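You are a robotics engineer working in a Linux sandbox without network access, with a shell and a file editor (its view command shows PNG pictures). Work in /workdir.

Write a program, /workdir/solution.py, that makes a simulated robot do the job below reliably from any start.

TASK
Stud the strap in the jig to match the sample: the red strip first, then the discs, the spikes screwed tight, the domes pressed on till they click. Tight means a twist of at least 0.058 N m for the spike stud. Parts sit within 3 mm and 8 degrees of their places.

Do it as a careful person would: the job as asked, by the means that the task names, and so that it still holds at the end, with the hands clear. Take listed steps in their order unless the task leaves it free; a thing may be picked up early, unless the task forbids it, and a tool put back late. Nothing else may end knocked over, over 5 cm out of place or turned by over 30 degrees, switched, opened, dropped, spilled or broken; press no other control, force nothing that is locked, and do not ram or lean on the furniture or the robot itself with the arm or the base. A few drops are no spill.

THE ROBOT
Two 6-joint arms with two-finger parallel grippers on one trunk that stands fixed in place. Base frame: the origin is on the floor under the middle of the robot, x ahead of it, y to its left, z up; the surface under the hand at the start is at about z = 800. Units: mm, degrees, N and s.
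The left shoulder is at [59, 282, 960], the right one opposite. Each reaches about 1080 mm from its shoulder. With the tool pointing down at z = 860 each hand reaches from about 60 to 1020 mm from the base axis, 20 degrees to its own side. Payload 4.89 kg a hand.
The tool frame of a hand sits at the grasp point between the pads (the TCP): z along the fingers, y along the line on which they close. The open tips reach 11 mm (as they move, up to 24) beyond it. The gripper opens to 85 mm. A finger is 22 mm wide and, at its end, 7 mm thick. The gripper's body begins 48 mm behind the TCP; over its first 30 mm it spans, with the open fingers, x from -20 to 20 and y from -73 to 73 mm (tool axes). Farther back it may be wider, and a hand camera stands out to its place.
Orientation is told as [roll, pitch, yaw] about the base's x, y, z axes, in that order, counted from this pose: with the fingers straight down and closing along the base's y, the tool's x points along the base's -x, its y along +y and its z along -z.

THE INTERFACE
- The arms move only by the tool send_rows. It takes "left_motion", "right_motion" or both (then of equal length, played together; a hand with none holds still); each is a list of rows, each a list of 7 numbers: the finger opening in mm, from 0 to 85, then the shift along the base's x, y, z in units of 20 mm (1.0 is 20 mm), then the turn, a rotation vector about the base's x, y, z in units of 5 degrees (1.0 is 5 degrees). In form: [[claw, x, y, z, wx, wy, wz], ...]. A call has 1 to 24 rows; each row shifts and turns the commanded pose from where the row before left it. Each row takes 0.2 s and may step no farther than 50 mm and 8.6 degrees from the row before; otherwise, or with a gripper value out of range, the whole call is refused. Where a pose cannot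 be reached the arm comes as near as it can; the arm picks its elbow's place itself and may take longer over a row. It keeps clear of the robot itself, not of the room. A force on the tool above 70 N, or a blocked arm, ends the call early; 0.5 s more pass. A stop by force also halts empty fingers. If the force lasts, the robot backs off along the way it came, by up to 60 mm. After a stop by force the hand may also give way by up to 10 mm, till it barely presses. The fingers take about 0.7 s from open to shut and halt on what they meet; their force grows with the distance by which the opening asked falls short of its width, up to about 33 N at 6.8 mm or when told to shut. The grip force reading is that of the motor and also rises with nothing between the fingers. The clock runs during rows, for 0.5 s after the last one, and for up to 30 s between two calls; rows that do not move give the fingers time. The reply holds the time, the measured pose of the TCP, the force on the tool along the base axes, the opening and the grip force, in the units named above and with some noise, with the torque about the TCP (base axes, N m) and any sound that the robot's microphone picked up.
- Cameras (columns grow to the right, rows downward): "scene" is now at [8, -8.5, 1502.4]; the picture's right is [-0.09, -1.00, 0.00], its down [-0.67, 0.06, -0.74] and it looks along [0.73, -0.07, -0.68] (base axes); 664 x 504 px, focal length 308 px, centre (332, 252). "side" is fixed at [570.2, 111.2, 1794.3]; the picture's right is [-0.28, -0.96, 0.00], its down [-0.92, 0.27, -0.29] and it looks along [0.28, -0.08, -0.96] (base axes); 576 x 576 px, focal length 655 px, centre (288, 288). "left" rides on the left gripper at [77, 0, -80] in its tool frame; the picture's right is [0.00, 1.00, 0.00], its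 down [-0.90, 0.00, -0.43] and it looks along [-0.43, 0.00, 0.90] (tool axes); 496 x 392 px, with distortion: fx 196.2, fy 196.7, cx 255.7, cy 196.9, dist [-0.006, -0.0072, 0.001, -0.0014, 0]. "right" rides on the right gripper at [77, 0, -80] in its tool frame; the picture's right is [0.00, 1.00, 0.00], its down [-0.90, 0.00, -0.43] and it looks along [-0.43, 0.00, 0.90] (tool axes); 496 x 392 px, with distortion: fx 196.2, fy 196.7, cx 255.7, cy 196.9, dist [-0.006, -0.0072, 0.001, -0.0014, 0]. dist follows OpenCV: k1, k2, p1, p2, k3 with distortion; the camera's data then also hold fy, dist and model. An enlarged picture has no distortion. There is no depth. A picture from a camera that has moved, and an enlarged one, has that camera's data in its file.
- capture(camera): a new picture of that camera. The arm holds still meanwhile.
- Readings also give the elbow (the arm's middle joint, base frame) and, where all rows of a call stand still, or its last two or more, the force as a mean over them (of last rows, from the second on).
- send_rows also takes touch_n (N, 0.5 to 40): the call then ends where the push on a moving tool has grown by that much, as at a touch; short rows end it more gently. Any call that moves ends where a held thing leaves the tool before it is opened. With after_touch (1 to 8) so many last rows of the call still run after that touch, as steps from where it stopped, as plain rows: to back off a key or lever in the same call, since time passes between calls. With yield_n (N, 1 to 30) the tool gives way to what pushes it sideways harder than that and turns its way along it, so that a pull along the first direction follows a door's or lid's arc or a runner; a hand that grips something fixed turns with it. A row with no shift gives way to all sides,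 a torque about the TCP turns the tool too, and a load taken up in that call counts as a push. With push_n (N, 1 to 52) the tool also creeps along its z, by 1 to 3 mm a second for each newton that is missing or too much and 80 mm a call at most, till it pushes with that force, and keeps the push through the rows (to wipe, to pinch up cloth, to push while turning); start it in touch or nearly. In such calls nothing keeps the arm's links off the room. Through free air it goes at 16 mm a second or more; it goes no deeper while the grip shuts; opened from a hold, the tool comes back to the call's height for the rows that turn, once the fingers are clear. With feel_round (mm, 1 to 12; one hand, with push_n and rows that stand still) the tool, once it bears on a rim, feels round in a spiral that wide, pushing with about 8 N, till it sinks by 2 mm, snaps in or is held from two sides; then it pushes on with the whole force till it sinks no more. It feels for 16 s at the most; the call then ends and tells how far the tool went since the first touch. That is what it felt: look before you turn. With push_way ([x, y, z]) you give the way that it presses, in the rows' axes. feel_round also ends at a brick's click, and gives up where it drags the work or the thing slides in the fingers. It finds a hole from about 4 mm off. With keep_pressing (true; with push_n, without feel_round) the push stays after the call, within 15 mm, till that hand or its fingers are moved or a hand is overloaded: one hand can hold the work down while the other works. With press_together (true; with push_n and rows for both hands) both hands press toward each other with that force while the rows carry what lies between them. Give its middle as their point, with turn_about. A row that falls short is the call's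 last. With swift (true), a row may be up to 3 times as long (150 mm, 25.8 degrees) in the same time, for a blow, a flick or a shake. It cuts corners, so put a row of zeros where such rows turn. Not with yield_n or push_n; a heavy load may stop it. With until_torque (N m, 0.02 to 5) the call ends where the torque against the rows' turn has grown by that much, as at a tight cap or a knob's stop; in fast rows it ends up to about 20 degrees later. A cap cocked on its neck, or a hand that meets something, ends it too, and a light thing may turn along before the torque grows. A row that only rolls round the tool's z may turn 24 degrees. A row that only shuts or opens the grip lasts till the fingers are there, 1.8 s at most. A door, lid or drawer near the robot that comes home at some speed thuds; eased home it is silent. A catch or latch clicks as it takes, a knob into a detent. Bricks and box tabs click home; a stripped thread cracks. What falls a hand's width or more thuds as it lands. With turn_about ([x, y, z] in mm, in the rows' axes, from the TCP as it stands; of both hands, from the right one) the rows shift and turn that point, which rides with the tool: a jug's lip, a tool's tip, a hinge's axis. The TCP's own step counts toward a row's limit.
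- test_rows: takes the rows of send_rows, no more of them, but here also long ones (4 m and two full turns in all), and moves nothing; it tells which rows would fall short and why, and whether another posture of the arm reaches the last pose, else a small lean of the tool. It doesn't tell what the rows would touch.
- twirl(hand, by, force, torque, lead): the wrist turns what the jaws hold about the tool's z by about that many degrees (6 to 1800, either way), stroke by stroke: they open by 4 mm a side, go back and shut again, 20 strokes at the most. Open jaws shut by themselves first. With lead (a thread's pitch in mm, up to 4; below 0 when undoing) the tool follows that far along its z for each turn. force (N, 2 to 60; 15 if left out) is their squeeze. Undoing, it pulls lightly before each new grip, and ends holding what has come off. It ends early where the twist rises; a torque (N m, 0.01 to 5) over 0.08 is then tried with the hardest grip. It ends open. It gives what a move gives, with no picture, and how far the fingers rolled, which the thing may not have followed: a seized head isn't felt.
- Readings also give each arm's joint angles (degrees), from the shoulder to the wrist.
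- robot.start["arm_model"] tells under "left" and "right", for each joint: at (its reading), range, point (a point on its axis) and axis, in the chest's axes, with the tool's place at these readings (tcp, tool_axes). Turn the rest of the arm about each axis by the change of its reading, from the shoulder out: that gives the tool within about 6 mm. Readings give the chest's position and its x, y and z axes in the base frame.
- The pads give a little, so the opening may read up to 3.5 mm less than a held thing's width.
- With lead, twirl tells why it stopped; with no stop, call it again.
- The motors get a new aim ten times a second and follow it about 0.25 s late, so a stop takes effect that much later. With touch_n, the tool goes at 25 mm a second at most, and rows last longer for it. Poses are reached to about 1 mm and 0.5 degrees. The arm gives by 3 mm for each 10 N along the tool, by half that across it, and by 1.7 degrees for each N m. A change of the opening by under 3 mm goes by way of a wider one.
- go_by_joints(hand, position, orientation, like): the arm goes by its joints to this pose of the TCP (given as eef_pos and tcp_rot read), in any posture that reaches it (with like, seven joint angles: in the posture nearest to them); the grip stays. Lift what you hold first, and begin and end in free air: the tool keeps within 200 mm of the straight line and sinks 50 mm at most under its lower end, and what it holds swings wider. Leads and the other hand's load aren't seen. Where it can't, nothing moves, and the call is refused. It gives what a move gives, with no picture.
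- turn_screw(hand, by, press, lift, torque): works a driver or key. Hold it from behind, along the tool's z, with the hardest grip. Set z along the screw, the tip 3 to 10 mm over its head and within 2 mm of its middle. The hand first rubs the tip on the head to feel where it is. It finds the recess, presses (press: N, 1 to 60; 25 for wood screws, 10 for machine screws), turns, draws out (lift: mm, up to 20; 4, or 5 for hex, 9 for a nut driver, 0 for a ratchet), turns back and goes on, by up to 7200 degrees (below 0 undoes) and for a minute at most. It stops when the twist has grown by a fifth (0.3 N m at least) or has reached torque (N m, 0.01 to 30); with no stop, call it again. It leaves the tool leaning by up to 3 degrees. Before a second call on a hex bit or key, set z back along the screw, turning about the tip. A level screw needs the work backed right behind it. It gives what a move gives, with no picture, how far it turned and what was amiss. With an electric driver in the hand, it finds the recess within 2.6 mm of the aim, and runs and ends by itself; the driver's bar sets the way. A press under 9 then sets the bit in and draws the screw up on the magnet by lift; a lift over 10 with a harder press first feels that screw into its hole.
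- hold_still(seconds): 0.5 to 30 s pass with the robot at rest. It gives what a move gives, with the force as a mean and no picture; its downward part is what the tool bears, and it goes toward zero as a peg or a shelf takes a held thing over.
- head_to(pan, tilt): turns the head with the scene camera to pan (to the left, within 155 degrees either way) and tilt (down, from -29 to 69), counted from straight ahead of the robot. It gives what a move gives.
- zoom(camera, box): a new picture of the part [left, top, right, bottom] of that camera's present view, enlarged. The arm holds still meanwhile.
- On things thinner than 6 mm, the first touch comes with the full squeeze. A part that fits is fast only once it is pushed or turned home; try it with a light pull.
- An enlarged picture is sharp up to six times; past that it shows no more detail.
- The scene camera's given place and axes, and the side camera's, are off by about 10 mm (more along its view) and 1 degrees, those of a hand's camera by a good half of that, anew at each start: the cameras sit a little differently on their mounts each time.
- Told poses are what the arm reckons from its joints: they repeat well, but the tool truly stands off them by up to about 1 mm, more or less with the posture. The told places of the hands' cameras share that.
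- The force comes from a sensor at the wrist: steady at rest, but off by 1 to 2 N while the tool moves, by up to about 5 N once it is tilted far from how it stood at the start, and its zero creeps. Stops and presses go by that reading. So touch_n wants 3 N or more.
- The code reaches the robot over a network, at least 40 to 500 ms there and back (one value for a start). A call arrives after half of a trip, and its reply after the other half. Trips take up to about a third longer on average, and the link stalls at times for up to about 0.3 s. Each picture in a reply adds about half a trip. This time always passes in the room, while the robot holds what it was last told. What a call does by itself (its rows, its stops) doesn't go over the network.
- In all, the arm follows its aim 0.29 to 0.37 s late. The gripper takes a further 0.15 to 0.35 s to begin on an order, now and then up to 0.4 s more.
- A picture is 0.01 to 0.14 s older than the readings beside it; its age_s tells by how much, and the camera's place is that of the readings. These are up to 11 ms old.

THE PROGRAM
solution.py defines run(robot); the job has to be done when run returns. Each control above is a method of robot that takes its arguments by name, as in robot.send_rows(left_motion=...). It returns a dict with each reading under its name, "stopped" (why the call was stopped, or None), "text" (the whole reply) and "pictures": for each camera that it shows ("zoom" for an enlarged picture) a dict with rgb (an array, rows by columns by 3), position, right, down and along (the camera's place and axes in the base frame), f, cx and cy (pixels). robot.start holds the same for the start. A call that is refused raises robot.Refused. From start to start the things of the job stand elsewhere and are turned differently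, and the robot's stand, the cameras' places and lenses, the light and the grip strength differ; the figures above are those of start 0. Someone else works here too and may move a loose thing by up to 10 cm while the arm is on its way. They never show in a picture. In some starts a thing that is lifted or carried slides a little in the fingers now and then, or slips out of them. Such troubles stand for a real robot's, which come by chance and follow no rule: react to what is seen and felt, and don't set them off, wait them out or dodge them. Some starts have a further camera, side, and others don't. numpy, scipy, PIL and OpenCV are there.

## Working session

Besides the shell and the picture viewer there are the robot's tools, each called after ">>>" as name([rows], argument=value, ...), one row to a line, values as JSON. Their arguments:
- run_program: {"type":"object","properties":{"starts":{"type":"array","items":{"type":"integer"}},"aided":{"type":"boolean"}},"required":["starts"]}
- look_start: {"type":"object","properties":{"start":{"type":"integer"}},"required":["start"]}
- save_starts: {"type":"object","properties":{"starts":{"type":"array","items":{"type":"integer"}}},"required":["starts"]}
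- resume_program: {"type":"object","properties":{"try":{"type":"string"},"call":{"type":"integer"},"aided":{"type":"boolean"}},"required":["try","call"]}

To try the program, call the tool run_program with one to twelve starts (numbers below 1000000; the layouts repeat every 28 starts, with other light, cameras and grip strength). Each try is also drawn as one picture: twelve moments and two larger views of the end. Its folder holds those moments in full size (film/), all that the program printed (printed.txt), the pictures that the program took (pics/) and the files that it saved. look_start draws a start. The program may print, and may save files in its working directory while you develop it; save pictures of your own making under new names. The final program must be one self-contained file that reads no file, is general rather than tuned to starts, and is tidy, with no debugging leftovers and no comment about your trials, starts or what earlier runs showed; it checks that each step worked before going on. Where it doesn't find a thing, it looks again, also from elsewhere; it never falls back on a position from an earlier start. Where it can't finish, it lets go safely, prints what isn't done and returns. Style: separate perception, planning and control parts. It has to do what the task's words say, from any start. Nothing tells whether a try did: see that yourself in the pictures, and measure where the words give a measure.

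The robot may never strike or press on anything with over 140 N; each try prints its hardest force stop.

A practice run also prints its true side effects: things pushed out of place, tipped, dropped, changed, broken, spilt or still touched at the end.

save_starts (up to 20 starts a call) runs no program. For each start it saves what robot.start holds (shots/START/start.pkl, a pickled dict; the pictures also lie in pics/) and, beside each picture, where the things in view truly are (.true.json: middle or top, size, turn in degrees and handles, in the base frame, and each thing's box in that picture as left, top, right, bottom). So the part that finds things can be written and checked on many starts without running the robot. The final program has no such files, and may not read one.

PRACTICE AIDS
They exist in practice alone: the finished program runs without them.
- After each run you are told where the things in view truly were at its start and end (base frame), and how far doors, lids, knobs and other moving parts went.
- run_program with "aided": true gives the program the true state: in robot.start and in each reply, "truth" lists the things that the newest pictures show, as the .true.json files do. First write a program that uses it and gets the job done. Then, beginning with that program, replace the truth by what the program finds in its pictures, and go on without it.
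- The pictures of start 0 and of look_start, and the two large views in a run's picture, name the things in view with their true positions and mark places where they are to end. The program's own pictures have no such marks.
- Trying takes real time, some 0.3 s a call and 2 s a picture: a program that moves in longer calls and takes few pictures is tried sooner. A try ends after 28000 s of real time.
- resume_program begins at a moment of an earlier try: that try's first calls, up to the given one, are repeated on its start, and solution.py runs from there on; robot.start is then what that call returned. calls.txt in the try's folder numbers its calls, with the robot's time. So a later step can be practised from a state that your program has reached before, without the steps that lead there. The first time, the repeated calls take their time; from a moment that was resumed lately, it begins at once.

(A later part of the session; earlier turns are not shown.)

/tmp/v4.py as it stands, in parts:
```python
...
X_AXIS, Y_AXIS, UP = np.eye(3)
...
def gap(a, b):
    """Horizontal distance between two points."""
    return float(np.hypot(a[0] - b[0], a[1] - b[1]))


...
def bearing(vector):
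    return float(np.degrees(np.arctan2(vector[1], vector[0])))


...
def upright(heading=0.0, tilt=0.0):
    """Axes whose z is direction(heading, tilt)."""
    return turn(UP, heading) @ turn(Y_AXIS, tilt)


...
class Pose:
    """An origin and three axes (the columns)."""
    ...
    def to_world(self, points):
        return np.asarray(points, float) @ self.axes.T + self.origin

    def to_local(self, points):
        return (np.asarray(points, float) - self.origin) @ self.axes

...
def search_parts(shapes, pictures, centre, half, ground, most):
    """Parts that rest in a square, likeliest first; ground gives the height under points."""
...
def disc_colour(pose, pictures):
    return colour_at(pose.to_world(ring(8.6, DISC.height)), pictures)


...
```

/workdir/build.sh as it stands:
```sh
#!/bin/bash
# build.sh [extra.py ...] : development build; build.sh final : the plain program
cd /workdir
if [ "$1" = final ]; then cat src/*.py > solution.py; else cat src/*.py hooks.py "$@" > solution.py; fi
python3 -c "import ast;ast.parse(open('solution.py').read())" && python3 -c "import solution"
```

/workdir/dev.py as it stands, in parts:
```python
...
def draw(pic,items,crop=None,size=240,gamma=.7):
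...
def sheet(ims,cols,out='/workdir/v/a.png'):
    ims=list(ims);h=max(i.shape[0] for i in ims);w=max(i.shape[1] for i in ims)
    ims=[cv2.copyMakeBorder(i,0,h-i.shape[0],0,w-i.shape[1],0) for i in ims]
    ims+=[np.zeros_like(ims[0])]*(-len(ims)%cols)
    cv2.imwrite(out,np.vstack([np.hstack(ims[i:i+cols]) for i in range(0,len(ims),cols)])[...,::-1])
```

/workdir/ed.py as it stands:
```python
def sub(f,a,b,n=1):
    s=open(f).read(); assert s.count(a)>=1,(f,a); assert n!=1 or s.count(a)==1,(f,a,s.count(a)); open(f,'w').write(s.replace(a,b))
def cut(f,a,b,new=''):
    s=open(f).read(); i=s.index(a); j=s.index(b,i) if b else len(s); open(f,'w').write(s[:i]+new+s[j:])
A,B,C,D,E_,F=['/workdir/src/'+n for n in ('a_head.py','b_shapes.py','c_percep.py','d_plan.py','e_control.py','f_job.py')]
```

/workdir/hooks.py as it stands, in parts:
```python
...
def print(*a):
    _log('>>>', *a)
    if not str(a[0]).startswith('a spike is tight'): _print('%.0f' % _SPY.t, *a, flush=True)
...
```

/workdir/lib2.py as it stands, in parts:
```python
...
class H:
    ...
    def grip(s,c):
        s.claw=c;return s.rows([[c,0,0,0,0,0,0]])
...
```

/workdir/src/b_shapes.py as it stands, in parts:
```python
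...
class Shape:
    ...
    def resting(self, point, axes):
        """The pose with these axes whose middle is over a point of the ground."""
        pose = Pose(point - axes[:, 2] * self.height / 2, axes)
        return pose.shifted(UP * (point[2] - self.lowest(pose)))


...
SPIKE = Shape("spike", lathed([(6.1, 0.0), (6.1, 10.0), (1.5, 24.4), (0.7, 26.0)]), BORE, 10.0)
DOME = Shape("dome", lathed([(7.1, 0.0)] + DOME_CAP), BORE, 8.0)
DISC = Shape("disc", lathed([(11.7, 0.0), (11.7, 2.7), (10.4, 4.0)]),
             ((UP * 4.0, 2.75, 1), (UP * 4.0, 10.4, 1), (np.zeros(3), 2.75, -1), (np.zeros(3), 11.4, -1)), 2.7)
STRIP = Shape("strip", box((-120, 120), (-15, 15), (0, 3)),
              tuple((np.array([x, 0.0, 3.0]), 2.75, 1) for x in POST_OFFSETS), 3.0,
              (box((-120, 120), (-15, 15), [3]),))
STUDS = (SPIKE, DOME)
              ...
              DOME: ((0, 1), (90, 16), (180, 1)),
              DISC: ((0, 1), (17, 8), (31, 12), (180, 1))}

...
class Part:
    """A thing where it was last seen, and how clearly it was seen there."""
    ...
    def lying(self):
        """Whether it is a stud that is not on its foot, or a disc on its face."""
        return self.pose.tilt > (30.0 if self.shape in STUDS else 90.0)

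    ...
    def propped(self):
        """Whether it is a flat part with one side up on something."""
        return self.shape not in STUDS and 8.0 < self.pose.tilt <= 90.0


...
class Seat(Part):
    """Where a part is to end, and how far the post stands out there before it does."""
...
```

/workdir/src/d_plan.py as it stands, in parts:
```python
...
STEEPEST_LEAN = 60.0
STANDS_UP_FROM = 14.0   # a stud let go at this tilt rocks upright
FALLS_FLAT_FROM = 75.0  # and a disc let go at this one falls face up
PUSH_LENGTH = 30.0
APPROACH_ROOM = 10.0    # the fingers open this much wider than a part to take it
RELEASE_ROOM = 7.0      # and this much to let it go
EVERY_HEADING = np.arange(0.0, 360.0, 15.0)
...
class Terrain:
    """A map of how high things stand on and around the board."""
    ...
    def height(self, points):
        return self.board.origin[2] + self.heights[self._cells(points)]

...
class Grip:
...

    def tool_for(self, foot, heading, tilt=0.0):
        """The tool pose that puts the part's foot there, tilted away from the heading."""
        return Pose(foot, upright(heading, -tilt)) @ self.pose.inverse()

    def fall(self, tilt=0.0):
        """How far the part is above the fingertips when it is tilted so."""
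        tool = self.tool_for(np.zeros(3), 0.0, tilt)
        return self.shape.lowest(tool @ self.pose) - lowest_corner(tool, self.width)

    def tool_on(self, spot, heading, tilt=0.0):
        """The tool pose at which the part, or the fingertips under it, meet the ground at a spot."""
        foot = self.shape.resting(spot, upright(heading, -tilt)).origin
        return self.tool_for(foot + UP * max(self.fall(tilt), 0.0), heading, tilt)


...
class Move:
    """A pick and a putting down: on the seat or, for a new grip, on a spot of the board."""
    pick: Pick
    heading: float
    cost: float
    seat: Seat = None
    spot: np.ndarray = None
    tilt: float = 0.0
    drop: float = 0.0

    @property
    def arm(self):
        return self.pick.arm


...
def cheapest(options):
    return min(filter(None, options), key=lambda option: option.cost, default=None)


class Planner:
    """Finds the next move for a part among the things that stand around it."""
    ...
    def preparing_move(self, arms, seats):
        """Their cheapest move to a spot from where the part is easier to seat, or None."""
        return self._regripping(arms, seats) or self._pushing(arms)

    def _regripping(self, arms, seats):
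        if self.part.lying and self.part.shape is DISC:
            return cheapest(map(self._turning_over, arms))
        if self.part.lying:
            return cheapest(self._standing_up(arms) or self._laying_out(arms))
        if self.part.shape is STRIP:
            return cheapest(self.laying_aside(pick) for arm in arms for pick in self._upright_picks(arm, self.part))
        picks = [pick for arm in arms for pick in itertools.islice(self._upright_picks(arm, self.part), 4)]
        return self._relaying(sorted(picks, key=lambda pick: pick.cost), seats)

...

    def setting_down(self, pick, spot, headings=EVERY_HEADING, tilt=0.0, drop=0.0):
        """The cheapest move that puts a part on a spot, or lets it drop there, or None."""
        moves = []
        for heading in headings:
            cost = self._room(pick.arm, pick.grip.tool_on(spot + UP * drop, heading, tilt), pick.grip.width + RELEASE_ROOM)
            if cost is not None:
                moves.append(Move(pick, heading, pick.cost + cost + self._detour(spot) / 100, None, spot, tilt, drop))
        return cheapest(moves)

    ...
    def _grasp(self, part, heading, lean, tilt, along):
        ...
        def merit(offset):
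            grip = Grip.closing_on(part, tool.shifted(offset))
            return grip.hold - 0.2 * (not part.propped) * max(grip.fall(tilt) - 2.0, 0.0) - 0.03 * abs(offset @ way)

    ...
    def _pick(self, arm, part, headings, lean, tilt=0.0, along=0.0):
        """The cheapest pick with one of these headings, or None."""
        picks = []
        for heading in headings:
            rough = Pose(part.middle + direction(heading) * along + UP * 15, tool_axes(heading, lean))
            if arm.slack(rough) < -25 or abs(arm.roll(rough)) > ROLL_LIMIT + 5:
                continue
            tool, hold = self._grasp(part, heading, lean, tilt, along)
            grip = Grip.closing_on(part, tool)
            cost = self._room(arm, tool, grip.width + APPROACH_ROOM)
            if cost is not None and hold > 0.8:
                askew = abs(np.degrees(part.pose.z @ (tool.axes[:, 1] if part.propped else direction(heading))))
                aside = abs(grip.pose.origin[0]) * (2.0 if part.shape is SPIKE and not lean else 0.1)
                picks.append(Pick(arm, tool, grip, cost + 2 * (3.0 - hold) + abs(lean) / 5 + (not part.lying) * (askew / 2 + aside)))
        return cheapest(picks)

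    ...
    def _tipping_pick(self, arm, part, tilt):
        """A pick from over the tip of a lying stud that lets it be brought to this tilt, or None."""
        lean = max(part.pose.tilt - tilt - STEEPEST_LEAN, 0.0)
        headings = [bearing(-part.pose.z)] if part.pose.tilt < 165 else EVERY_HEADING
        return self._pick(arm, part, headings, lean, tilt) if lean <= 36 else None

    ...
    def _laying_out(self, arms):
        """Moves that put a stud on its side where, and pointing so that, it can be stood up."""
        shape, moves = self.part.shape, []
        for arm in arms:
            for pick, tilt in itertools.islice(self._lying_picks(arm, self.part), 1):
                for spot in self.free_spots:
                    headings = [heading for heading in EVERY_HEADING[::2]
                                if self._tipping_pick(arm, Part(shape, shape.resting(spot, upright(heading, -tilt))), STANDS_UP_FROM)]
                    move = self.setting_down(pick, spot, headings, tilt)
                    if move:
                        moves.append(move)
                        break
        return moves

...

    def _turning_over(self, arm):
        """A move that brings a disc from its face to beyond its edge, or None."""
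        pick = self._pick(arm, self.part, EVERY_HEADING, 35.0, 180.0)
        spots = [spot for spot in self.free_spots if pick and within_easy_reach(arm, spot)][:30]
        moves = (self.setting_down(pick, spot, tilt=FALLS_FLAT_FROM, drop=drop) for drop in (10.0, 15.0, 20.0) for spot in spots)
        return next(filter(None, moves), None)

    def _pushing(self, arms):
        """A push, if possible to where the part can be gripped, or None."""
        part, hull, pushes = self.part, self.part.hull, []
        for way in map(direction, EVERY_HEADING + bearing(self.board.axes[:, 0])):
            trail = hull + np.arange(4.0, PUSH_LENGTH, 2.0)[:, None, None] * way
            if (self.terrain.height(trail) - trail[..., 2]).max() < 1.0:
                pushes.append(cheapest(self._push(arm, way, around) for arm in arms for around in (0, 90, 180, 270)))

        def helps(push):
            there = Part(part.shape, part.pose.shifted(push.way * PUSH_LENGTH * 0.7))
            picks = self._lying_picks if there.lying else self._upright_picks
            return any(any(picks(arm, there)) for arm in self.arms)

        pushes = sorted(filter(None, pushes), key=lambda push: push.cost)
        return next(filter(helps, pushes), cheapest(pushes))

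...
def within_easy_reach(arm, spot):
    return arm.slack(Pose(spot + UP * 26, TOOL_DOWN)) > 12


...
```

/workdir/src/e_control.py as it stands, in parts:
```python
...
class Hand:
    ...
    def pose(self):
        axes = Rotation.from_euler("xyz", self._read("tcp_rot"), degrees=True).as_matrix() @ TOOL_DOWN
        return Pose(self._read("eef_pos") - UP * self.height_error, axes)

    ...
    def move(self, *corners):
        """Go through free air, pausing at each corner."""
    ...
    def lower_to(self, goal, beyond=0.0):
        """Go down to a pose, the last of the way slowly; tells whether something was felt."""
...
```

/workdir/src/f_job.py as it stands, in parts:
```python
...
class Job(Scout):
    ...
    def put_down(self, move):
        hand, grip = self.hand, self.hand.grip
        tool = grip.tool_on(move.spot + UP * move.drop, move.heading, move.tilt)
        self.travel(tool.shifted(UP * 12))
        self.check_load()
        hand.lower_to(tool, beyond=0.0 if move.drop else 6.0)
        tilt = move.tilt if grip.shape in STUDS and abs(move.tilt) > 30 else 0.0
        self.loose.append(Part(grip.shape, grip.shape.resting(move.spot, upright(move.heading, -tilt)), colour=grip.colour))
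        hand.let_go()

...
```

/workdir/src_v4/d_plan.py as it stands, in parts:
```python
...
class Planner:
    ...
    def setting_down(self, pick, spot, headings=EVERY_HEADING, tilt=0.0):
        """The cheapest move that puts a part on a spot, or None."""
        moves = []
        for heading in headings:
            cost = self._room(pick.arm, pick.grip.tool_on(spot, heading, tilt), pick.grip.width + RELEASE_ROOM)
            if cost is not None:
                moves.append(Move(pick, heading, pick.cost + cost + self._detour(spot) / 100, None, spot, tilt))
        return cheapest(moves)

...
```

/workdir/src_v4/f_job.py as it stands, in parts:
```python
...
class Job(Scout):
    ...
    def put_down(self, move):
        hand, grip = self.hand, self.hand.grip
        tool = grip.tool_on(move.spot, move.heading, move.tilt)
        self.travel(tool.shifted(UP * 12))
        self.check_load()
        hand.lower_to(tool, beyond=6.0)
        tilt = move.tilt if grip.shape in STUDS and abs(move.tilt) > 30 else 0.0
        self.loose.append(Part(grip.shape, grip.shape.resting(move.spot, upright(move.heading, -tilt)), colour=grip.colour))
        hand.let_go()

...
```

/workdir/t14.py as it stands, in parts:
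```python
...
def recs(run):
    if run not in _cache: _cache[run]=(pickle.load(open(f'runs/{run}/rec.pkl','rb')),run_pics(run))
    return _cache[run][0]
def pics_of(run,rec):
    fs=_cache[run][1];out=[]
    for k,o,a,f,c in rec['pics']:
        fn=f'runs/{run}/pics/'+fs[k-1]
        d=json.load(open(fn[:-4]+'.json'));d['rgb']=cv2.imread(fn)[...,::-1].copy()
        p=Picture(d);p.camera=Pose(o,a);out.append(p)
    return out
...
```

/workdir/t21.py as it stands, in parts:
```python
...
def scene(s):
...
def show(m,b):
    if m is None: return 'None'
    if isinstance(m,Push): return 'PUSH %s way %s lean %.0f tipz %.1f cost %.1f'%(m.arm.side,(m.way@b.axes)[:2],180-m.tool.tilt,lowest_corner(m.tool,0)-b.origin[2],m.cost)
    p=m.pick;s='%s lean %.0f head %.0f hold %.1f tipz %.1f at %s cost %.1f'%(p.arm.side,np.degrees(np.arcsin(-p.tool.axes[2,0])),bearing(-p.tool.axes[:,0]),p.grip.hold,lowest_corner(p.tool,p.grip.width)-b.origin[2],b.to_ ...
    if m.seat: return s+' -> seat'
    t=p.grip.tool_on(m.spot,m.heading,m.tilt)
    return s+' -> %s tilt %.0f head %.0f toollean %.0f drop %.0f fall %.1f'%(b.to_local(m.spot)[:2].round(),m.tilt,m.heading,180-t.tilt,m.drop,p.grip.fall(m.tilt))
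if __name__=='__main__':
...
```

```bash
cd /workdir && awk '/TEST flip/{f=1} f' runs/022_start38/log.txt | grep -E '^\[' | grep -vE 'locate|taken' | cut -c1-170 | head -90
```

```text
[ 290| 496|c252] TEST flip Move(pick=Pick(arm=<<run_path>.Arm object at 0x7fcc2409e510>, tool=Pose(origin=array([570.6 , 290.81, 842.39]), axes=array([[-0.82,  0.  ,  0.5
[ 290| 496|c252] take left disc lean 35 head -0 x 8.8 hold 1.4
[ 300| 514|c257] put down [165.  60.] head 270 tilt 75 fall 8.4
[ 327| 570|c275]   close left guess disc 0.30 t0 [260. -35.] -> disc brass 0.35 at [260.3 -34.5  10. ] tilt 0 err [ 0.6  0.8 -0. ] true tilt 0
[ 327| 570|c275] take left disc lean -0 head -0 x -0.0 hold 2.8
[ 347| 604|c286]   down at 102.0 off [ 0.14 -0.56  2.2 ] fall 1.8 lean 0.1 g24.0/42 F[0.3 0.  1.2]
[ 355| 622|c293]   inspect disc 0.35 at [102.2  -0.4   8.9] tilt 1 err [ 1.3  0.8 -0.1] true tilt 0 off [ 0.39  0.24 -0.05] tilt 0.7
[ 368| 647|c305]   close left guess disc 0.38 t0 [260.  40.] -> disc teal 0.35 at [260.   40.3  10.1] tilt 0 err [0.7 0.7 0. ] true tilt 0
[ 368| 648|c305] take left disc lean -0 head -0 x -0.0 hold 2.8
[ 385| 682|c313]   down at 34.0 off [ 0.32 -0.37  2.15] fall 2.0 lean 0.3 g24.0/42 F[ 0.1 -0.1  1. ]
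[ 393| 699|c320]   inspect disc 0.33 at [34.1 -0.3  9.3] tilt 3 err [1.1 0.7 0.2] true tilt 0 off [0.34 0.07 0.27] tilt 2.5
[ 406| 722|c332]   close left guess disc 0.38 t0 [200. -35.] -> disc teal 0.37 at [200.3 -34.7  10.2] tilt 0 err [0.7 0.8 0.2] true tilt 0
[ 406| 722|c332] take left disc lean -0 head -0 x -0.0 hold 2.8
[ 421| 751|c339]   down at -34.0 off [-0.29  0.05  2.13] fall 1.9 lean 0.1 g24.0/41 F[0.2 0.1 1.1]
[ 429| 767|c346]   inspect disc 0.34 at [-33.5  -0.    8.8] tilt 2 err [ 0.9  0.  -0.2] true tilt 0 off [ 0.1   0.44 -0.18] tilt 2.3
[ 441| 789|c358]   close left guess disc 1.00 t0 [165.  60.] -> disc brass 0.33 at [152.8  58.4   2.2] tilt 179 err [0.6 0.6 0.2] true tilt 180
[ 441| 789|c358] take left disc lean 35 head -0 x 8.7 hold 1.5
[ 451| 807|c363] put down [150.  60.] head 270 tilt 75 fall 8.7
[ 478| 853|c381]   close left guess disc 1.00 t0 [150.  60.] -> disc brass 0.30 at [138.4  57.9   2. ] tilt 0 err [ 1.3  1.  -0. ] true tilt 0
[ 478| 854|c381] take left disc lean -0 head -0 x -0.0 hold 1.4
[ 495| 889|c389]   down at -102.0 off [-0.06 -0.57 -0.2 ] fall -0.7 lean 0.2 g23.2/42 F[0.6 0.1 3. ]
[ 503| 913|c396]   inspect disc 0.34 at [-101.8   -0.4    8.6] tilt 0 err [ 1.4  0.7 -0.5] true tilt 0 off [ 0.37  0.16 -0.44] tilt 0.1
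[ 515| 932|c403]   close right guess dome 0.46 t1 [-245.  -82.] -> dome 0.41 at [-245.3  -82.     7.1] tilt 2 err [0.9 0.2 0. ] true tilt 0
[ 515| 932|c403] TEST push dome Push(arm=<<run_path>.Arm object at 0x7fcc240a34d0>, tool=Pose(origin=array([ 703.51, -175.7 ,  834.  ]), axes=array([[-0.97, -0.26,  0.  ]
[ 515| 932|c403] push right dome way [0.97 0.26] lean 0 tip z 1.0
[ 536| 975|c415]   close right guess dome 0.41 t2 [-224.  -76.] -> dome 0.48 at [-220.4  -74.9    7.2] tilt 0 err [0.8 0.1 0.2] true tilt 0
[ 541| 985|c421]   close right guess spike 0.37 t0 [-328.   25.] -> spike 0.41 at [-327.9   24.8    4.3] tilt 0 err [ 1.1 -0.3  0.3] true tilt 0
[ 541| 985|c421] TEST lay spike [ 585.91 -179.44  808.97]
[ 541| 985|c421] take right spike lean -0 head 75 x 0.0 hold 2.0
[ 552| 998|c426] put down [-270.   30.] head 15 tilt -50 fall 2.9
[ 570|1041|c439]   close right guess spike 1.00 t50 [-270.   30.] -> spike 0.45 at [-270.    19.9    4.9] tilt 107 err [ 1.  -0.5 -0.1] true tilt 107
[ 570|1041|c439] TEST push spike Push(arm=<<run_path>.Arm object at 0x7fcc240a34d0>, tool=Pose(origin=array([ 601.33, -199.33,  834.  ]), axes=array([[-0.97, -0.26,  0.  
[ 570|1041|c439] push right spike way [0.97 0.26] lean 0 tip z 1.0
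[ 588|1071|c451]   close right guess spike 0.45 t107 [-270.   20.] -> spike 0.40 at [-265.1   20.4    5. ] tilt 107 err [ 0.5 -0.6 -0.1] true tilt 107
[ 601|1095|c463]   close right guess spike 0.35 t1 [-394.   61.] -> spike 0.36 at [-394.5   61.3    5.3] tilt 0 err [ 0.4 -0.4  0.3] true tilt 0
[ 601|1095|c463] take right spike lean -0 head -0 x 0.0 hold 2.0
[ 622|1135|c473]   down at -102.0 off [-0.62 -0.    4.09] fall -1.4 lean 0.0 g12.0/42 F[0.1 0.1 0.5]
[ 632|1187|c479]   tug True g12.0/26 F[ 0.8  0.3 -0.5]
[ 698|1416|c506]       ! stopped in row 10 (right hand): the torque grew by the amount asked; the commanded pose is 
[ 707|1441|c512]       ! stopped in row 3 (right hand): the torque grew by the amount asked; the commanded pose is  
[ 710|1456|c513]   tighten True strength 41.9 g12.4/22 F[-1.   1.2 -0.3]
[ 710|1456|c513] >>> a spike is tight: it stood up to 0.070 N m
[ 718|1471|c520]   inspect spike 0.46 at [-102.    -0.3   24.2] tilt 0 err [0.1 0.1 0.2] true tilt 0 off [0.24 0.02 0.24] tilt 0.3
[ 729|1488|c532]   close right guess spike 0.38 t0 [-297.   66.] -> spike 0.35 at [-297.2   65.3   13. ] tilt 0 err [ 0.8 -0.1 -0. ] true tilt 0
[ 729|1488|c532] take right spike lean -0 head 15 x 0.0 hold 2.0
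[ 751|1528|c542]   down at -34.0 off [-0.95 -0.09  4.31] fall -1.5 lean 0.0 g12.0/42 F[-0.1  0.3  0.7]
[ 761|1580|c548]   tug True g12.0/26 F[ 0.3  0.7 -1.3]
[ 826|1812|c575]       ! stopped in row 11 (right hand): the torque grew by the amount asked; the commanded pose is 
[ 835|1834|c581]       ! stopped in row 2 (right hand): the torque grew by the amount asked; the commanded pose is  
[ 838|1848|c582]   tighten True strength 41.8 g12.4/22 F[-0.3 -0.5  0.5]
[ 838|1848|c582] >>> a spike is tight: it stood up to 0.070 N m
[ 846|1861|c589]   inspect spike 0.44 at [-33.9  -0.1  24.3] tilt 0 err [0.3 0.1 0.2] true tilt 0 off [-0.    0.02  0.27] tilt 0.4
[ 864|1888|c602]   close left guess spike 0.39 t0 [-143.   88.] -> spike 0.47 at [-142.4   87.1   13.3] tilt 0 err [0.5 0.5 0.3] true tilt 0
[ 864|1888|c602] take left spike lean -0 head -30 x -0.0 hold 2.0
[ 884|1929|c611]   down at 102.0 off [-0.4  -0.46  4.53] fall -1.6 lean 0.0 g12.4/42 F[-0.5  0.1  1.1]
[ 894|1979|c617]   tug True g12.4/26 F[-0.3  0.  -0.5]
[ 962|2206|c646]       ! stopped in row 11 (left hand): the torque grew by the amount asked; the commanded pose is  
[ 971|2229|c652]       ! stopped in row 3 (left hand): the torque grew by the amount asked; the commanded pose is n 
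[ 974|2243|c653]   tighten True strength 41.7 g12.4/22 F[0.2 0.6 0.3]
[ 974|2243|c653] >>> a spike is tight: it stood up to 0.070 N m
[ 982|2257|c660]   inspect spike 0.45 at [102.8  -0.4  24.1] tilt 0 err [1.1 0.7 0.1] true tilt 0 off [0.3  0.82 0.14] tilt 0.3
[ 988|2269|c666]   close left guess spike 0.40 t107 [-265.   21.] -> spike 0.38 at [-264.4   19.7    5. ] tilt 107 err [ 0.7  0.5 -0.1] true tilt 107
[ 988|2269|c666] take left spike lean 33 head -171 x -2.1 hold 2.5
[1001|2295|c671] put down [-255.   30.] head 30 tilt 14 fall 7.0
[1036|2377|c692]   close right guess spike 1.00 t0 [-255.   30.] -> spike 0.36 at [-253.1   25.2   13. ] tilt 0 err [ 0.5 -0.   0. ] true tilt 0
[1036|2377|c692] take right spike lean -0 head 15 x -0.0 hold 2.0
[1056|2420|c701]   down at 34.0 off [-0.47  0.01  4.04] fall -1.9 lean 0.0 g12.0/42 F[-0.4 -0.3  0.3]
[1066|2474|c707]   tug True g12.0/26 F[-3.4 -0.3 -1. ]
[1134|2709|c736]       ! stopped in row 11 (right hand): the torque grew by the amount asked; the commanded pose is 
[1144|2740|c742]       ! stopped in row 5 (right hand): the torque grew by the amount asked; the commanded pose is  
[1147|2750|c743]   tighten True strength 41.7 g12.4/26 F[ 0.1 -0.4  0.5]
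[1147|2750|c743] >>> a spike is tight: it stood up to 0.070 N m
[1154|2764|c750]   inspect spike 0.42 at [34.2 -0.4 23.7] tilt 1 err [ 1.2  0.2 -0.4] true tilt 0 off [ 0.26  0.11 -0.35] tilt 0.5
[1167|2786|c762]   close right guess dome 0.48 t0 [-221.  -74.] -> dome 0.42 at [-220.4  -75.4    7.2] tilt 1 err [ 0.1 -0.5  0.2] true tilt 0
[1167|2786|c762] take right dome lean -0 head -0 x 0.1 hold 1.9
[1184|2816|c770]       !  snap
[1184|2816|c770]   down at -68.0 off [-0.03  0.03  0.78] fall -1.9 lean 0.9 g14.4/42 F[0.3 0.2 0.3]
[1192|2830|c777]   inspect dome 0.46 at [-68.3   0.1  14.2] tilt 1 err [ 0.7 -0.3  0.2] true tilt 0 off [-0.28 -0.27  0.36] tilt 1.3
[1203|2850|c789]   close right guess dome 0.46 t1 [-200.  -50.] -> dome 0.47 at [-200.1  -51.1    7. ] tilt 0 err [ 0.9 -0.5 -0. ] true tilt 0
[1203|2851|c789] take right dome lean -0 head 15 x 0.0 hold 1.8
[1220|2882|c797]       !  snap
[1220|2882|c797]   down at 0.0 off [-0.13 -0.03  0.47] fall -1.8 lean 0.4 g14.0/42 F[ 0.2  1.6 -0.9]
[1228|2895|c804]   inspect dome 0.46 at [-0.4 -0.1 14.3] tilt 1 err [1.  0.3 0.3] true tilt 0 off [-0.04 -0.39  0.46] tilt 1.3
[1247|2924|c817]   close left guess dome 0.45 t1 [-181.   91.] -> dome 0.50 at [-179.6   90.2    6.9] tilt 0 err [ 1.1  0.1 -0.2] true tilt 0
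[1247|2924|c817] take left dome lean -0 head -30 x 0.0 hold 1.8
[1264|2954|c825]       !  snap
[1264|2954|c825]   down at 68.0 off [-0.65  0.17  0.44] fall -2.2 lean 0.2 g14.0/42 F[-0.9 -0.3 -1. ]
[1271|2964|c832]   inspect dome 0.47 at [68.9 -0.1 13.8] tilt 2 err [ 1.6  0.5 -0.3] true tilt 0 off [-0.08  0.93 -0.07] tilt 1.7
[1271|2964|c832] >>> the strap is studded like the sample
[1276|2968|c833] >>> end 234 pictures inject 0
```

```bash
cd /workdir && grep -E 'close.*disc.*-> disc' runs/022_start33/log.txt | tail -5 | cut -c1-170; cat t14.py | head -20; cat dev.py | head -40; python3 - <<'E'
from t14 import *
for run in ('022_start33','022_start31'):
    R=recs(run)
    for i,r in enumerate(R):
        b=Pose(*r['board']);t=b.to_local(r['targets'][0])
        if r['caller']=='see_small_part' and abs(t[0]-150)<15 and abs(t[1]-55)<20:
            T=[(x['centre'],x['tilt']) for x in r['truth'] if 'concho' in x['name'] and gap(x['centre'],r['targets'][0])<25]
            print(run,i,t.round(),T)
E
```

```text
[ 606| 966|c397]   close left guess disc 0.39 t0 [200.  40.] -> disc brass 0.41 at [200.2  40.2  10. ] tilt 0 err [ 0.2  0.2 -0.9] true tilt 0
[ 652|1031|c420]   close left guess disc 0.39 t0 [260. -35.] -> disc brass 0.42 at [260.1 -35.2  10.1] tilt 0 err [ 0.3 -0.  -0.8] true tilt 0
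[ 699|1109|c447]   close left guess disc 0.37 t0 [260.  40.] -> disc teal 0.32 at [260.   39.8  10. ] tilt 0 err [ 0.5  0.  -0.8] true tilt 0
[ 746|1185|c474]   close left guess disc 0.37 t0 [200. -35.] -> disc teal 0.37 at [200.  -35.3  10.1] tilt 0 err [ 0.4 -0.  -0.8] true tilt 0
[ 794|1256|c501]   close left guess disc 1.00 t0 [165.  60.] -> disc brass 0.35 at [151.6  59.9   2.1] tilt 180 err [ 0.2 -0.5 -0.8] true tilt 180
from dev import *
import json,os
def run_pics(run):
    fs=sorted([f for f in os.listdir(f'runs/{run}/pics') if f.endswith('.png') and not f.startswith('000_')],key=lambda f:int(f.split('_')[0]))
    return fs
_cache={}
def recs(run):
    if run not in _cache: _cache[run]=(pickle.load(open(f'runs/{run}/rec.pkl','rb')),run_pics(run))
    return _cache[run][0]
def pics_of(run,rec):
    fs=_cache[run][1];out=[]
    for k,o,a,f,c in rec['pics']:
        fn=f'runs/{run}/pics/'+fs[k-1]
        d=json.load(open(fn[:-4]+'.json'));d['rgb']=cv2.imread(fn)[...,::-1].copy()
        p=Picture(d);p.camera=Pose(o,a);out.append(p)
    return out
if __name__=='__main__':
    ims=[]
    for s in (1,4,17,23,9,22):
        run=f'019_start{s}';R=[r for r in recs(run) if r['caller']=='overview']
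import glob,pickle,time,sys
def source(): return ''.join(open(f).read() for f in sorted(glob.glob('/workdir/src/*.py')))
exec(compile(source(),'src','exec'))
np.set_printoptions(precision=2,suppress=True,linewidth=220)
def tthings(r,name):
    T=r['truth'];T=T if isinstance(T,list) else T['things']
    return [t for t in T if name in t['name']]
def load(s):
    D=pickle.load(open(f'/workdir/data/{s}.pkl','rb'))
    def pic(p):
        x=D['fix'][p['side']];p=dict(p);p['cx']+=.5;p['cy']+=.5
        q=Picture(p,Pose(x[:3],turn_by(x[3:])));q.d=p;return q
    D['pics']=lambda t:[pic(p) for p in D['shots'] if t in p['tag']]
    c=np.array(tthings(D['start'],'red leather')[0]['centre']);d=np.mean([x['centre'] for x in tthings(D['start'],'concho')],0)
    e=np.array([0,np.sign(d[1]-c[1]),0.]);n=np.cross(UP,e);o=c-80*n;o[2]=809
    D['board']=Pose(o,np.column_stack([e,n,UP]))
    return D
def draw(pic,items,crop=None,size=240,gamma=.7):
    im=(255*(pic.rgb/255.)**gamma).astype(np.uint8)
    if crop is not None:
        c=pic.project(crop[0]);h=crop[1]*pic.scale(crop[0]);k=size/(2*h);M=np.array([[k,0,size/2-k*c[0]],[0,k,size/2-k*c[1]]])
        im=cv2.warpAffine(im,M,(size,size),flags=cv2.INTER_CUBIC)
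    else: M=np.eye(3)[:2]
    for sh,po in items:
        for u in pic.project(outline(sh,po,pic,1.5)[0]):
            u=M@[*u,1];cv2.circle(im,(int(u[0]*16),int(u[1]*16)),10,(0,255,0),-1,cv2.LINE_AA,4)
    return im
def sheet(ims,cols,out='/workdir/v/a.png'):
    ims=list(ims);h=max(i.shape[0] for i in ims);w=max(i.shape[1] for i in ims)
    ims=[cv2.copyMakeBorder(i,0,h-i.shape[0],0,w-i.shape[1],0) for i in ims]
    ims+=[np.zeros_like(ims[0])]*(-len(ims)%cols)
    cv2.imwrite(out,np.vstack([np.hstack(ims[i:i+cols]) for i in range(0,len(ims),cols)])[...,::-1])
022_start33 72 [150.  60.   2.] [([554.0, 241.0, 821.0], 90)]
022_start33 135 [159.  62.   1.] [([554.0, 241.0, 821.0], 90)]
022_start31 40 [165.  60.   2.] [([554.0, 241.0, 811.0], 180)]
022_start31 42 [151.  62.   2.] [([554.0, 241.0, 811.0], 180)]
022_start31 43 [151.  62.   2.] [([554.0, 241.0, 811.0], 180)]
022_start31 45 [150.  60.   2.] [([568.0, 240.0, 821.0], 90)]
```

```bash
cd /workdir && python3 - <<'E'
from ed import *
sub(B,"DISC: ((0, 1), (17, 8), (31, 12), (180, 1))}","DISC: ((0, 1), (17, 8), (31, 12), (90, 24), (180, 1))}")
sub(B,'''        """Whether it is a stud that is not on its foot, or a disc on its face."""
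        return self.pose.tilt > (30.0 if self.shape in STUDS else 90.0)''','''        """Whether it has to be set upright before it can be mounted."""
        return self.pose.tilt > (30.0 if self.shape in STUDS else 60.0)''')
sub(B,"return self.shape not in STUDS and 8.0 < self.pose.tilt <= 90.0","return self.shape not in STUDS and self.pose.tilt > 8.0 and not self.lying")
sub(D,'''STANDS_UP_FROM = 14.0   # a stud let go at this tilt rocks upright
FALLS_FLAT_FROM = 75.0  # and a disc let go at this one falls face up
''','''RIGHTS_ITSELF_FROM = {SPIKE: 14.0, DOME: 14.0, DISC: 30.0}     # let go at this tilt, a part ends upright
''')
sub(D,"    tilt: float = 0.0\n    drop: float = 0.0\n","    tilt: float = 0.0\n")
sub(D,'''        if self.part.lying and self.part.shape is DISC:
            return cheapest(map(self._turning_over, arms))
''','')
sub(D,'''tilt=0.0, drop=0.0):
        """The cheapest move that puts a part on a spot, or lets it drop there, or None."""''','''tilt=0.0):
        """The cheapest move that puts a part on a spot, or None."""''')
sub(D,"pick.grip.tool_on(spot + UP * drop, heading, tilt)","pick.grip.tool_on(spot, heading, tilt)")
sub(D,"None, spot, tilt, drop))","None, spot, tilt))")
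sub(D,'''            return grip.hold - 0.2 * (not part.propped) * max(grip.fall(tilt) - 2.0, 0.0) - 0.03 * abs(offset @ way)''',
'''            fall = 0.0 if part.propped else max(grip.fall(tilt) - 2.0, 0.0)
            return grip.hold + 3.0 * (grip.hold > LEAST_HOLD) - 0.2 * fall - 0.03 * abs(offset @ way)''')
sub(D,"if cost is not None and hold > 0.8:","if cost is not None and hold > LEAST_HOLD:")
sub(D,"PUSH_LENGTH = 30.0\n","LEAST_HOLD = 0.8        # how deep a part has to sit between the pads\nPUSH_LENGTH = 30.0\n")
sub(D,'"""A pick from over the tip of a lying stud that lets it be brought to this tilt, or None."""','"""A pick from over the top of a lying part that lets it be brought to this tilt, or None."""')
sub(D,'''        moves = []
        for pick in filter(None, (self._tipping_pick(arm, self.part, STANDS_UP_FROM) for arm in arms)):
            spots = (spot for spot in self.free_spots if within_easy_reach(pick.arm, spot))
            options = filter(None, (self.setting_down(pick, spot, tilt=STANDS_UP_FROM) for spot in spots))''','''        tilt, moves = RIGHTS_ITSELF_FROM[self.part.shape], []
        for pick in filter(None, (self._tipping_pick(arm, self.part, tilt) for arm in arms)):
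            spots = (spot for spot in self.free_spots if within_easy_reach(pick.arm, spot))
            options = filter(None, (self.setting_down(pick, spot, tilt=tilt) for spot in spots))''')
sub(D,'''        """Moves that put a stud on its side where, and pointing so that, it can be stood up."""
        shape, moves = self.part.shape, []
''','''        """Moves that put a part on its side where, and pointing so that, it can be stood up."""
        shape, moves = self.part.shape, []
''')
sub(D,'''                    headings = [heading for heading in EVERY_HEADING[::2]
                                if self._tipping_pick(arm, Part(shape, shape.resting(spot, upright(heading, -tilt))), STANDS_UP_FROM)]
''','''                    laid = {heading: Part(shape, shape.resting(spot, upright(heading, -tilt))) for heading in EVERY_HEADING[::2]}
                    headings = [heading for heading in laid if self._tipping_pick(arm, laid[heading], RIGHTS_ITSELF_FROM[shape])]
''')
cut(D,"    def _turning_over(self, arm):","    def _pushing(self, arms):")
sub(F,"grip.tool_on(move.spot + UP * move.drop, move.heading, move.tilt)","grip.tool_on(move.spot, move.heading, move.tilt)")
sub(F,"hand.lower_to(tool, beyond=0.0 if move.drop else 6.0)","hand.lower_to(tool, beyond=6.0)")
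sub(F,"tilt = move.tilt if grip.shape in STUDS and abs(move.tilt) > 30 else 0.0","tilt = move.tilt if abs(move.tilt) > 60 else 0.0")
E
sed -i "s/ drop %.0f fall/ fall/; s/,m.drop,/,/" t21.py
./build.sh final && python3 chk.py; cat > t35.py <<'E'
from t21 import *
for s in (5,9):
  arms,b,seats,fix=scene(s);strip=[seats[0]]
  g=Terrain(b,strip+fix)
  for xy in ([180,0,0],[150,60,0],[100,45,0],[-200,0,0],[17,0,0]):
    p=b.to_world(np.array(xy,float));p[2]=g.height(p)
    for h,tl in ((0,180),(0,90),(90,90),(180,90),(250,90)):
        part=Part(DISC,DISC.resting(p,upright(h,tl)),colour='teal')
        pl=Planner(arms,b,part,fix+strip+[part])
        t=time.time();m=pl.preparing_move(arms,[x for x in seats if x.shape is DISC])
        print(xy,h,tl,'%.1fs'%(time.time()-t),show(m,b))
E
python3 t35.py
cat > t36.py <<'E'
from t14 import *
ims=[]
for run,i in (('022_start33',72),('022_start33',135),('022_start31',45),('022_start31',40),('022_start31',42)):
    r=recs(run)[i];P=pics_of(run,r);b=Pose(*r['board']);g=Terrain(b,[Seat(STRIP,b@Pose(UP*4))]).height
    T=[x for x in r['truth'] if 'concho' in x['name'] and gap(x['centre'],r['targets'][0])<25][0]
    t=time.time();S=search_parts((DISC,),P,r['targets'][0],12,g,2)
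    print(run,i,[(round(s.score,2),round(s.pose.tilt),round(bearing(s.pose.z)),(s.middle-T['centre']).round(1),disc_colour(s.pose,P)) for s in S],{k:v for k,v in T.items() if k not in('box','name')},round(time.time()-t,1))
    if len(ims)<9: ims+=[draw(p,[(DISC,S[0].pose)],(np.array(T['centre']),22)) for p in P]
sheet(ims,3)
E
python3 t36.py
```

```text
undefined set()
attrs ['HALF', 'Refused', 'T', 'all', 'any', 'append', 'argmax', 'argmin', 'as_matrix', 'as_rotvec', 'astype', 'clip', 'copy', 'from_euler', 'from_matrix', 'from_rotvec', 'get', 'imag', 'index', 'join', 'max', 'mean', 'min', 'norm', 'prod', 'random', 'real', 'remove', 'reshape', 'solve', 'sort', 'start', 'sum', 'values', 'x']
unused ['__matmul__']
[180, 0, 0] 0 180 0.4s left lean 30 head 60 hold 1.4 tipz 0.5 at [177.   2.  27.] cost 14.7 -> [210.   0.] tilt 90 head 270 toollean 60 fall 6.6
[180, 0, 0] 0 90 0.1s right lean -0 head -180 hold 2.0 tipz 9.7 at [180.  -2.  34.] cost 8.9 -> [135.  60.] tilt 30 head 330 toollean 60 fall 1.4
[180, 0, 0] 90 90 0.2s left lean -0 head -90 hold 3.0 tipz 0.5 at [186.  -0.  24.] cost 5.1 -> [195.  -0.] tilt 30 head 30 toollean 60 fall 2.7
[180, 0, 0] 180 90 0.2s left lean -0 head -0 hold 2.0 tipz 9.7 at [180.   2.  34.] cost 3.5 -> [225.  15.] tilt 30 head 330 toollean 60 fall 1.4
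[180, 0, 0] 250 90 0.2s left lean -0 head 70 hold 3.0 tipz 5.7 at [176.   1.  30.] cost 5.2 -> [225.  15.] tilt 30 head 0 toollean 60 fall 1.2
[150, 60, 0] 0 180 0.2s left lean 30 head -0 hold 1.4 tipz 0.5 at [150.  63.  27.] cost 10.4 -> [150.  60.] tilt 90 head 0 toollean 60 fall 6.6
[150, 60, 0] 0 90 0.1s right lean -0 head -180 hold 3.0 tipz 0.5 at [150.  54.  24.] cost 6.1 -> [150.  60.] tilt 30 head 330 toollean 60 fall 2.7
[150, 60, 0] 90 90 0.1s left lean -0 head -90 hold 3.0 tipz 0.5 at [156.  60.  24.] cost 2.1 -> [150.  60.] tilt 30 head 0 toollean 60 fall 2.7
[150, 60, 0] 180 90 0.1s left lean -0 head -0 hold 3.0 tipz 0.5 at [150.  66.  24.] cost 1.3 -> [150.  60.] tilt 30 head 0 toollean 60 fall 2.7
[150, 60, 0] 250 90 0.1s left lean -0 head 70 hold 3.0 tipz 0.5 at [145.  62.  24.] cost 2.0 -> [150.  60.] tilt 30 head 0 toollean 60 fall 2.7
[100, 45, 0] 0 180 0.3s left lean 30 head -15 hold 1.4 tipz 0.5 at [101.  48.  27.] cost 11.4 -> [120.  60.] tilt 90 head 90 toollean 60 fall 6.6
[100, 45, 0] 0 90 0.1s right lean -0 head -180 hold 3.0 tipz 3.9 at [100.  39.  28.] cost 6.1 -> [45. 75.] tilt 30 head 345 toollean 60 fall 1.0
[100, 45, 0] 90 90 0.2s left lean -0 head -90 hold 3.0 tipz 3.9 at [106.  45.  28.] cost 5.6 -> [120.  60.] tilt 30 head 15 toollean 60 fall 1.0
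[100, 45, 0] 180 90 0.2s left lean -0 head -0 hold 3.0 tipz 0.5 at [100.  51.  24.] cost 1.9 -> [120.  60.] tilt 30 head 15 toollean 60 fall 2.7
[100, 45, 0] 250 90 0.2s left lean -0 head 70 hold 3.0 tipz 3.9 at [95. 47. 28.] cost 5.6 -> [120.  60.] tilt 30 head 15 toollean 60 fall 1.0
[-200, 0, 0] 0 180 0.3s right lean 30 head 15 hold 1.4 tipz 0.5 at [-201.    3.   27.] cost 15.1 -> [-195.    0.] tilt 90 head 120 toollean 60 fall 6.6
[-200, 0, 0] 0 90 0.1s right lean -0 head -180 hold 3.0 tipz 0.5 at [-200.   -6.   24.] cost 3.8 -> [-210.   -0.] tilt 30 head 30 toollean 60 fall 2.7
[-200, 0, 0] 90 90 0.1s right lean -0 head -90 hold 3.0 tipz 0.5 at [-194.   -0.   24.] cost 3.3 -> [-210.   -0.] tilt 30 head 30 toollean 60 fall 2.7
[-200, 0, 0] 180 90 0.1s right lean -0 head -0 hold 3.0 tipz 0.5 at [-200.    6.   24.] cost 2.4 -> [-210.   -0.] tilt 30 head 30 toollean 60 fall 2.7
[-200, 0, 0] 250 90 0.1s right lean -0 head 70 hold 3.0 tipz 0.5 at [-205.    2.   24.] cost 2.7 -> [-210.   -0.] tilt 30 head 30 toollean 60 fall 2.7
[17, 0, 0] 0 180 0.2s left lean 30 head -45 hold 1.4 tipz 7.5 at [19.  2. 34.] cost 12.5 -> [15. 60.] tilt 90 head 270 toollean 60 fall 6.6
[17, 0, 0] 0 90 0.2s left lean -0 head -180 hold 2.8 tipz 15.9 at [17. -6. 40.] cost 4.8 -> [45. 60.] tilt 30 head 330 toollean 60 fall -1.5
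[17, 0, 0] 90 90 0.2s left lean -0 head -90 hold 3.0 tipz 7.5 at [23. -0. 31.] cost 3.4 -> [30. 60.] tilt 30 head 345 toollean 60 fall 2.7
[17, 0, 0] 180 90 0.2s left lean -0 head -0 hold 2.8 tipz 15.9 at [17.  6. 40.] cost 3.3 -> [45. 60.] tilt 30 head 330 toollean 60 fall -1.5
[17, 0, 0] 250 90 0.2s left lean -0 head 70 hold 3.0 tipz 7.5 at [12.  2. 31.] cost 3.6 -> [30. 60.] tilt 30 head 345 toollean 60 fall 2.7
[180, 0, 0] 0 180 0.5s right lean 30 head -60 hold 1.4 tipz 0.5 at [177.  -2.  27.] cost 15.0 -> [210.   0.] tilt 90 head 90 toollean 60 fall 6.6
[180, 0, 0] 0 90 0.1s right lean -0 head -0 hold 2.0 tipz 9.7 at [180.  -1.  34.] cost 3.7 -> [195.   0.] tilt -88 head 30 toollean 2 fall -9.3
[180, 0, 0] 90 90 0.1s right lean -0 head -90 hold 3.0 tipz 0.5 at [174.   0.  24.] cost 3.3 -> [225.  15.] tilt 30 head 90 toollean 60 fall 2.7
[180, 0, 0] 180 90 0.1s right lean -0 head -0 hold 2.0 tipz 9.7 at [180.  -2.  34.] cost 4.1 -> [195.   0.] tilt 30 head 90 toollean 60 fall 1.4
[180, 0, 0] 250 90 0.1s right lean -0 head 70 hold 3.0 tipz 0.5 at [185.  -2.  24.] cost 3.0 -> [225.  15.] tilt 30 head 90 toollean 60 fall 2.7
[150, 60, 0] 0 180 0.1s right lean 30 head -0 hold 1.4 tipz 0.5 at [150.  57.  27.] cost 11.6 -> [135.  60.] tilt 90 head 270 toollean 60 fall 6.6
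[150, 60, 0] 0 90 0.1s right lean -0 head -0 hold 3.0 tipz 0.5 at [150.  59.  24.] cost 1.8 -> [150.  60.] tilt -88 head 30 toollean 2 fall -0.2
[150, 60, 0] 90 90 0.1s right lean -0 head -90 hold 3.0 tipz 0.5 at [144.  60.  24.] cost 3.2 -> [150.  60.] tilt 30 head 285 toollean 60 fall 2.7
[150, 60, 0] 180 90 0.1s right lean -0 head -0 hold 3.0 tipz 0.5 at [150.  54.  24.] cost 2.2 -> [150.  60.] tilt 30 head 285 toollean 60 fall 2.7
[150, 60, 0] 250 90 0.1s right lean -0 head 70 hold 3.0 tipz 0.5 at [155.  58.  24.] cost 5.8 -> [150.  60.] tilt 30 head 285 toollean 60 fall 2.7
[100, 45, 0] 0 180 0.4s right lean 30 head 15 hold 1.4 tipz 0.5 at [101.  42.  27.] cost 11.9 -> [120.  60.] tilt 90 head 270 toollean 60 fall 6.6
[100, 45, 0] 0 90 0.3s right lean -0 head -0 hold 3.0 tipz 0.5 at [100.  44.  24.] cost 5.4 -> [120.  60.] tilt -88 head 30 toollean 2 fall -0.2
[100, 45, 0] 90 90 0.1s right lean -0 head -90 hold 3.0 tipz 7.7 at [94. 45. 32.] cost 3.7 -> [120.  60.] tilt 30 head 285 toollean 60 fall -0.9
[100, 45, 0] 180 90 0.1s right lean -0 head -0 hold 3.0 tipz 3.9 at [100.  39.  28.] cost 2.8 -> [120.  60.] tilt 30 head 285 toollean 60 fall 1.0
[100, 45, 0] 250 90 0.1s right lean -0 head 70 hold 3.0 tipz 3.9 at [105.  43.  28.] cost 6.3 -> [120.  60.] tilt 30 head 285 toollean 60 fall 1.0
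[-200, 0, 0] 0 180 0.6s left lean 30 head -15 hold 1.4 tipz 0.5 at [-201.   -3.   27.] cost 15.2 -> [-195.   15.] tilt 90 head 240 toollean 60 fall 6.6
[-200, 0, 0] 0 90 0.4s left lean -0 head -0 hold 3.0 tipz 0.5 at [-200.   -1.   24.] cost 2.1 -> [-195.   -0.] tilt -88 head 330 toollean 2 fall -0.2
[-200, 0, 0] 90 90 0.1s left lean -0 head -90 hold 3.0 tipz 0.5 at [-206.    0.   24.] cost 3.3 -> [-225.  -15.] tilt 30 head 270 toollean 60 fall 2.7
[-200, 0, 0] 180 90 0.1s left lean -0 head -0 hold 3.0 tipz 0.5 at [-200.   -6.   24.] cost 2.6 -> [-225.  -15.] tilt 30 head 270 toollean 60 fall 2.7
[-200, 0, 0] 250 90 0.1s left lean -0 head 70 hold 3.0 tipz 0.5 at [-195.   -2.   24.] cost 3.3 -> [-225.  -15.] tilt 30 head 270 toollean 60 fall 2.7
[17, 0, 0] 0 180 0.3s right lean 30 head 45 hold 1.4 tipz 7.5 at [19. -2. 34.] cost 13.2 -> [15. 60.] tilt 90 head 270 toollean 60 fall 6.6
[17, 0, 0] 0 90 0.1s right lean -0 head -180 hold 2.8 tipz 15.9 at [17.  6. 40.] cost 5.8 -> [45. 60.] tilt 30 head 285 toollean 60 fall -1.5
[17, 0, 0] 90 90 0.1s right lean -0 head -90 hold 3.0 tipz 7.5 at [11.  0. 31.] cost 4.8 -> [45. 60.] tilt 30 head 285 toollean 60 fall 2.7
[17, 0, 0] 180 90 0.1s right lean -0 head -0 hold 2.8 tipz 15.9 at [17. -6. 40.] cost 4.4 -> [45. 60.] tilt 30 head 285 toollean 60 fall -1.5
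[17, 0, 0] 250 90 0.1s right lean -0 head 70 hold 3.0 tipz 7.5 at [22. -2. 31.] cost 4.3 -> [45. 60.] tilt 30 head 285 toollean 60 fall 2.7
022_start33 72 [(0.43, 90, 88, array([ 0.6, -0.1, -0.9]), 'brass'), (0.07, 12, -129, array([-2.8, 11. , -7.5]), 'brass')] {'centre': [554.0, 241.0, 821.0], 'size': [24.0, 24.0, 4.0], 'yaw': 179.0, 'tilt': 90, 'foot_top_z': [807.0, 835.0]} 0.5
022_start33 135 [(0.42, 90, 88, array([ 0.8, -0.1, -1. ]), 'brass'), (0.07, 15, -136, array([-3. , 10.8, -7.7]), 'brass')] {'centre': [554.0, 241.0, 821.0], 'size': [24.0, 24.0, 4.0], 'yaw': 179.0, 'tilt': 90, 'foot_top_z': [807.0, 835.0]} 0.5
022_start31 45 [(0.37, 90, 82, array([ 0.5,  1.8, -0.7]), 'brass'), (0.07, 178, 94, array([ -2.2,  11.4, -10. ]), 'brass')] {'centre': [568.0, 240.0, 821.0], 'size': [24.0, 24.0, 4.0], 'yaw': 172.0, 'tilt': 90, 'foot_top_z': [806.0, 835.0]} 0.5
022_start31 40 [(0.16, 8, 104, array([-1.4,  2.5,  2.8]), 'brass'), (0.06, 92, 15, array([ 7.6, 18.2,  9. ]), 'brass')] {'centre': [554.0, 241.0, 811.0], 'size': [24.0, 24.0, 4.0], 'yaw': -5.0, 'tilt': 180, 'foot_top_z': [809.0, 813.0]} 0.5
022_start31 42 [(0.33, 179, 156, array([ 0. ,  1.1, -0.4]), 'brass')] {'centre': [554.0, 241.0, 811.0], 'size': [24.0, 24.0, 4.0], 'yaw': -5.0, 'tilt': 180, 'foot_top_z': [809.0, 813.0]} 0.5
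```

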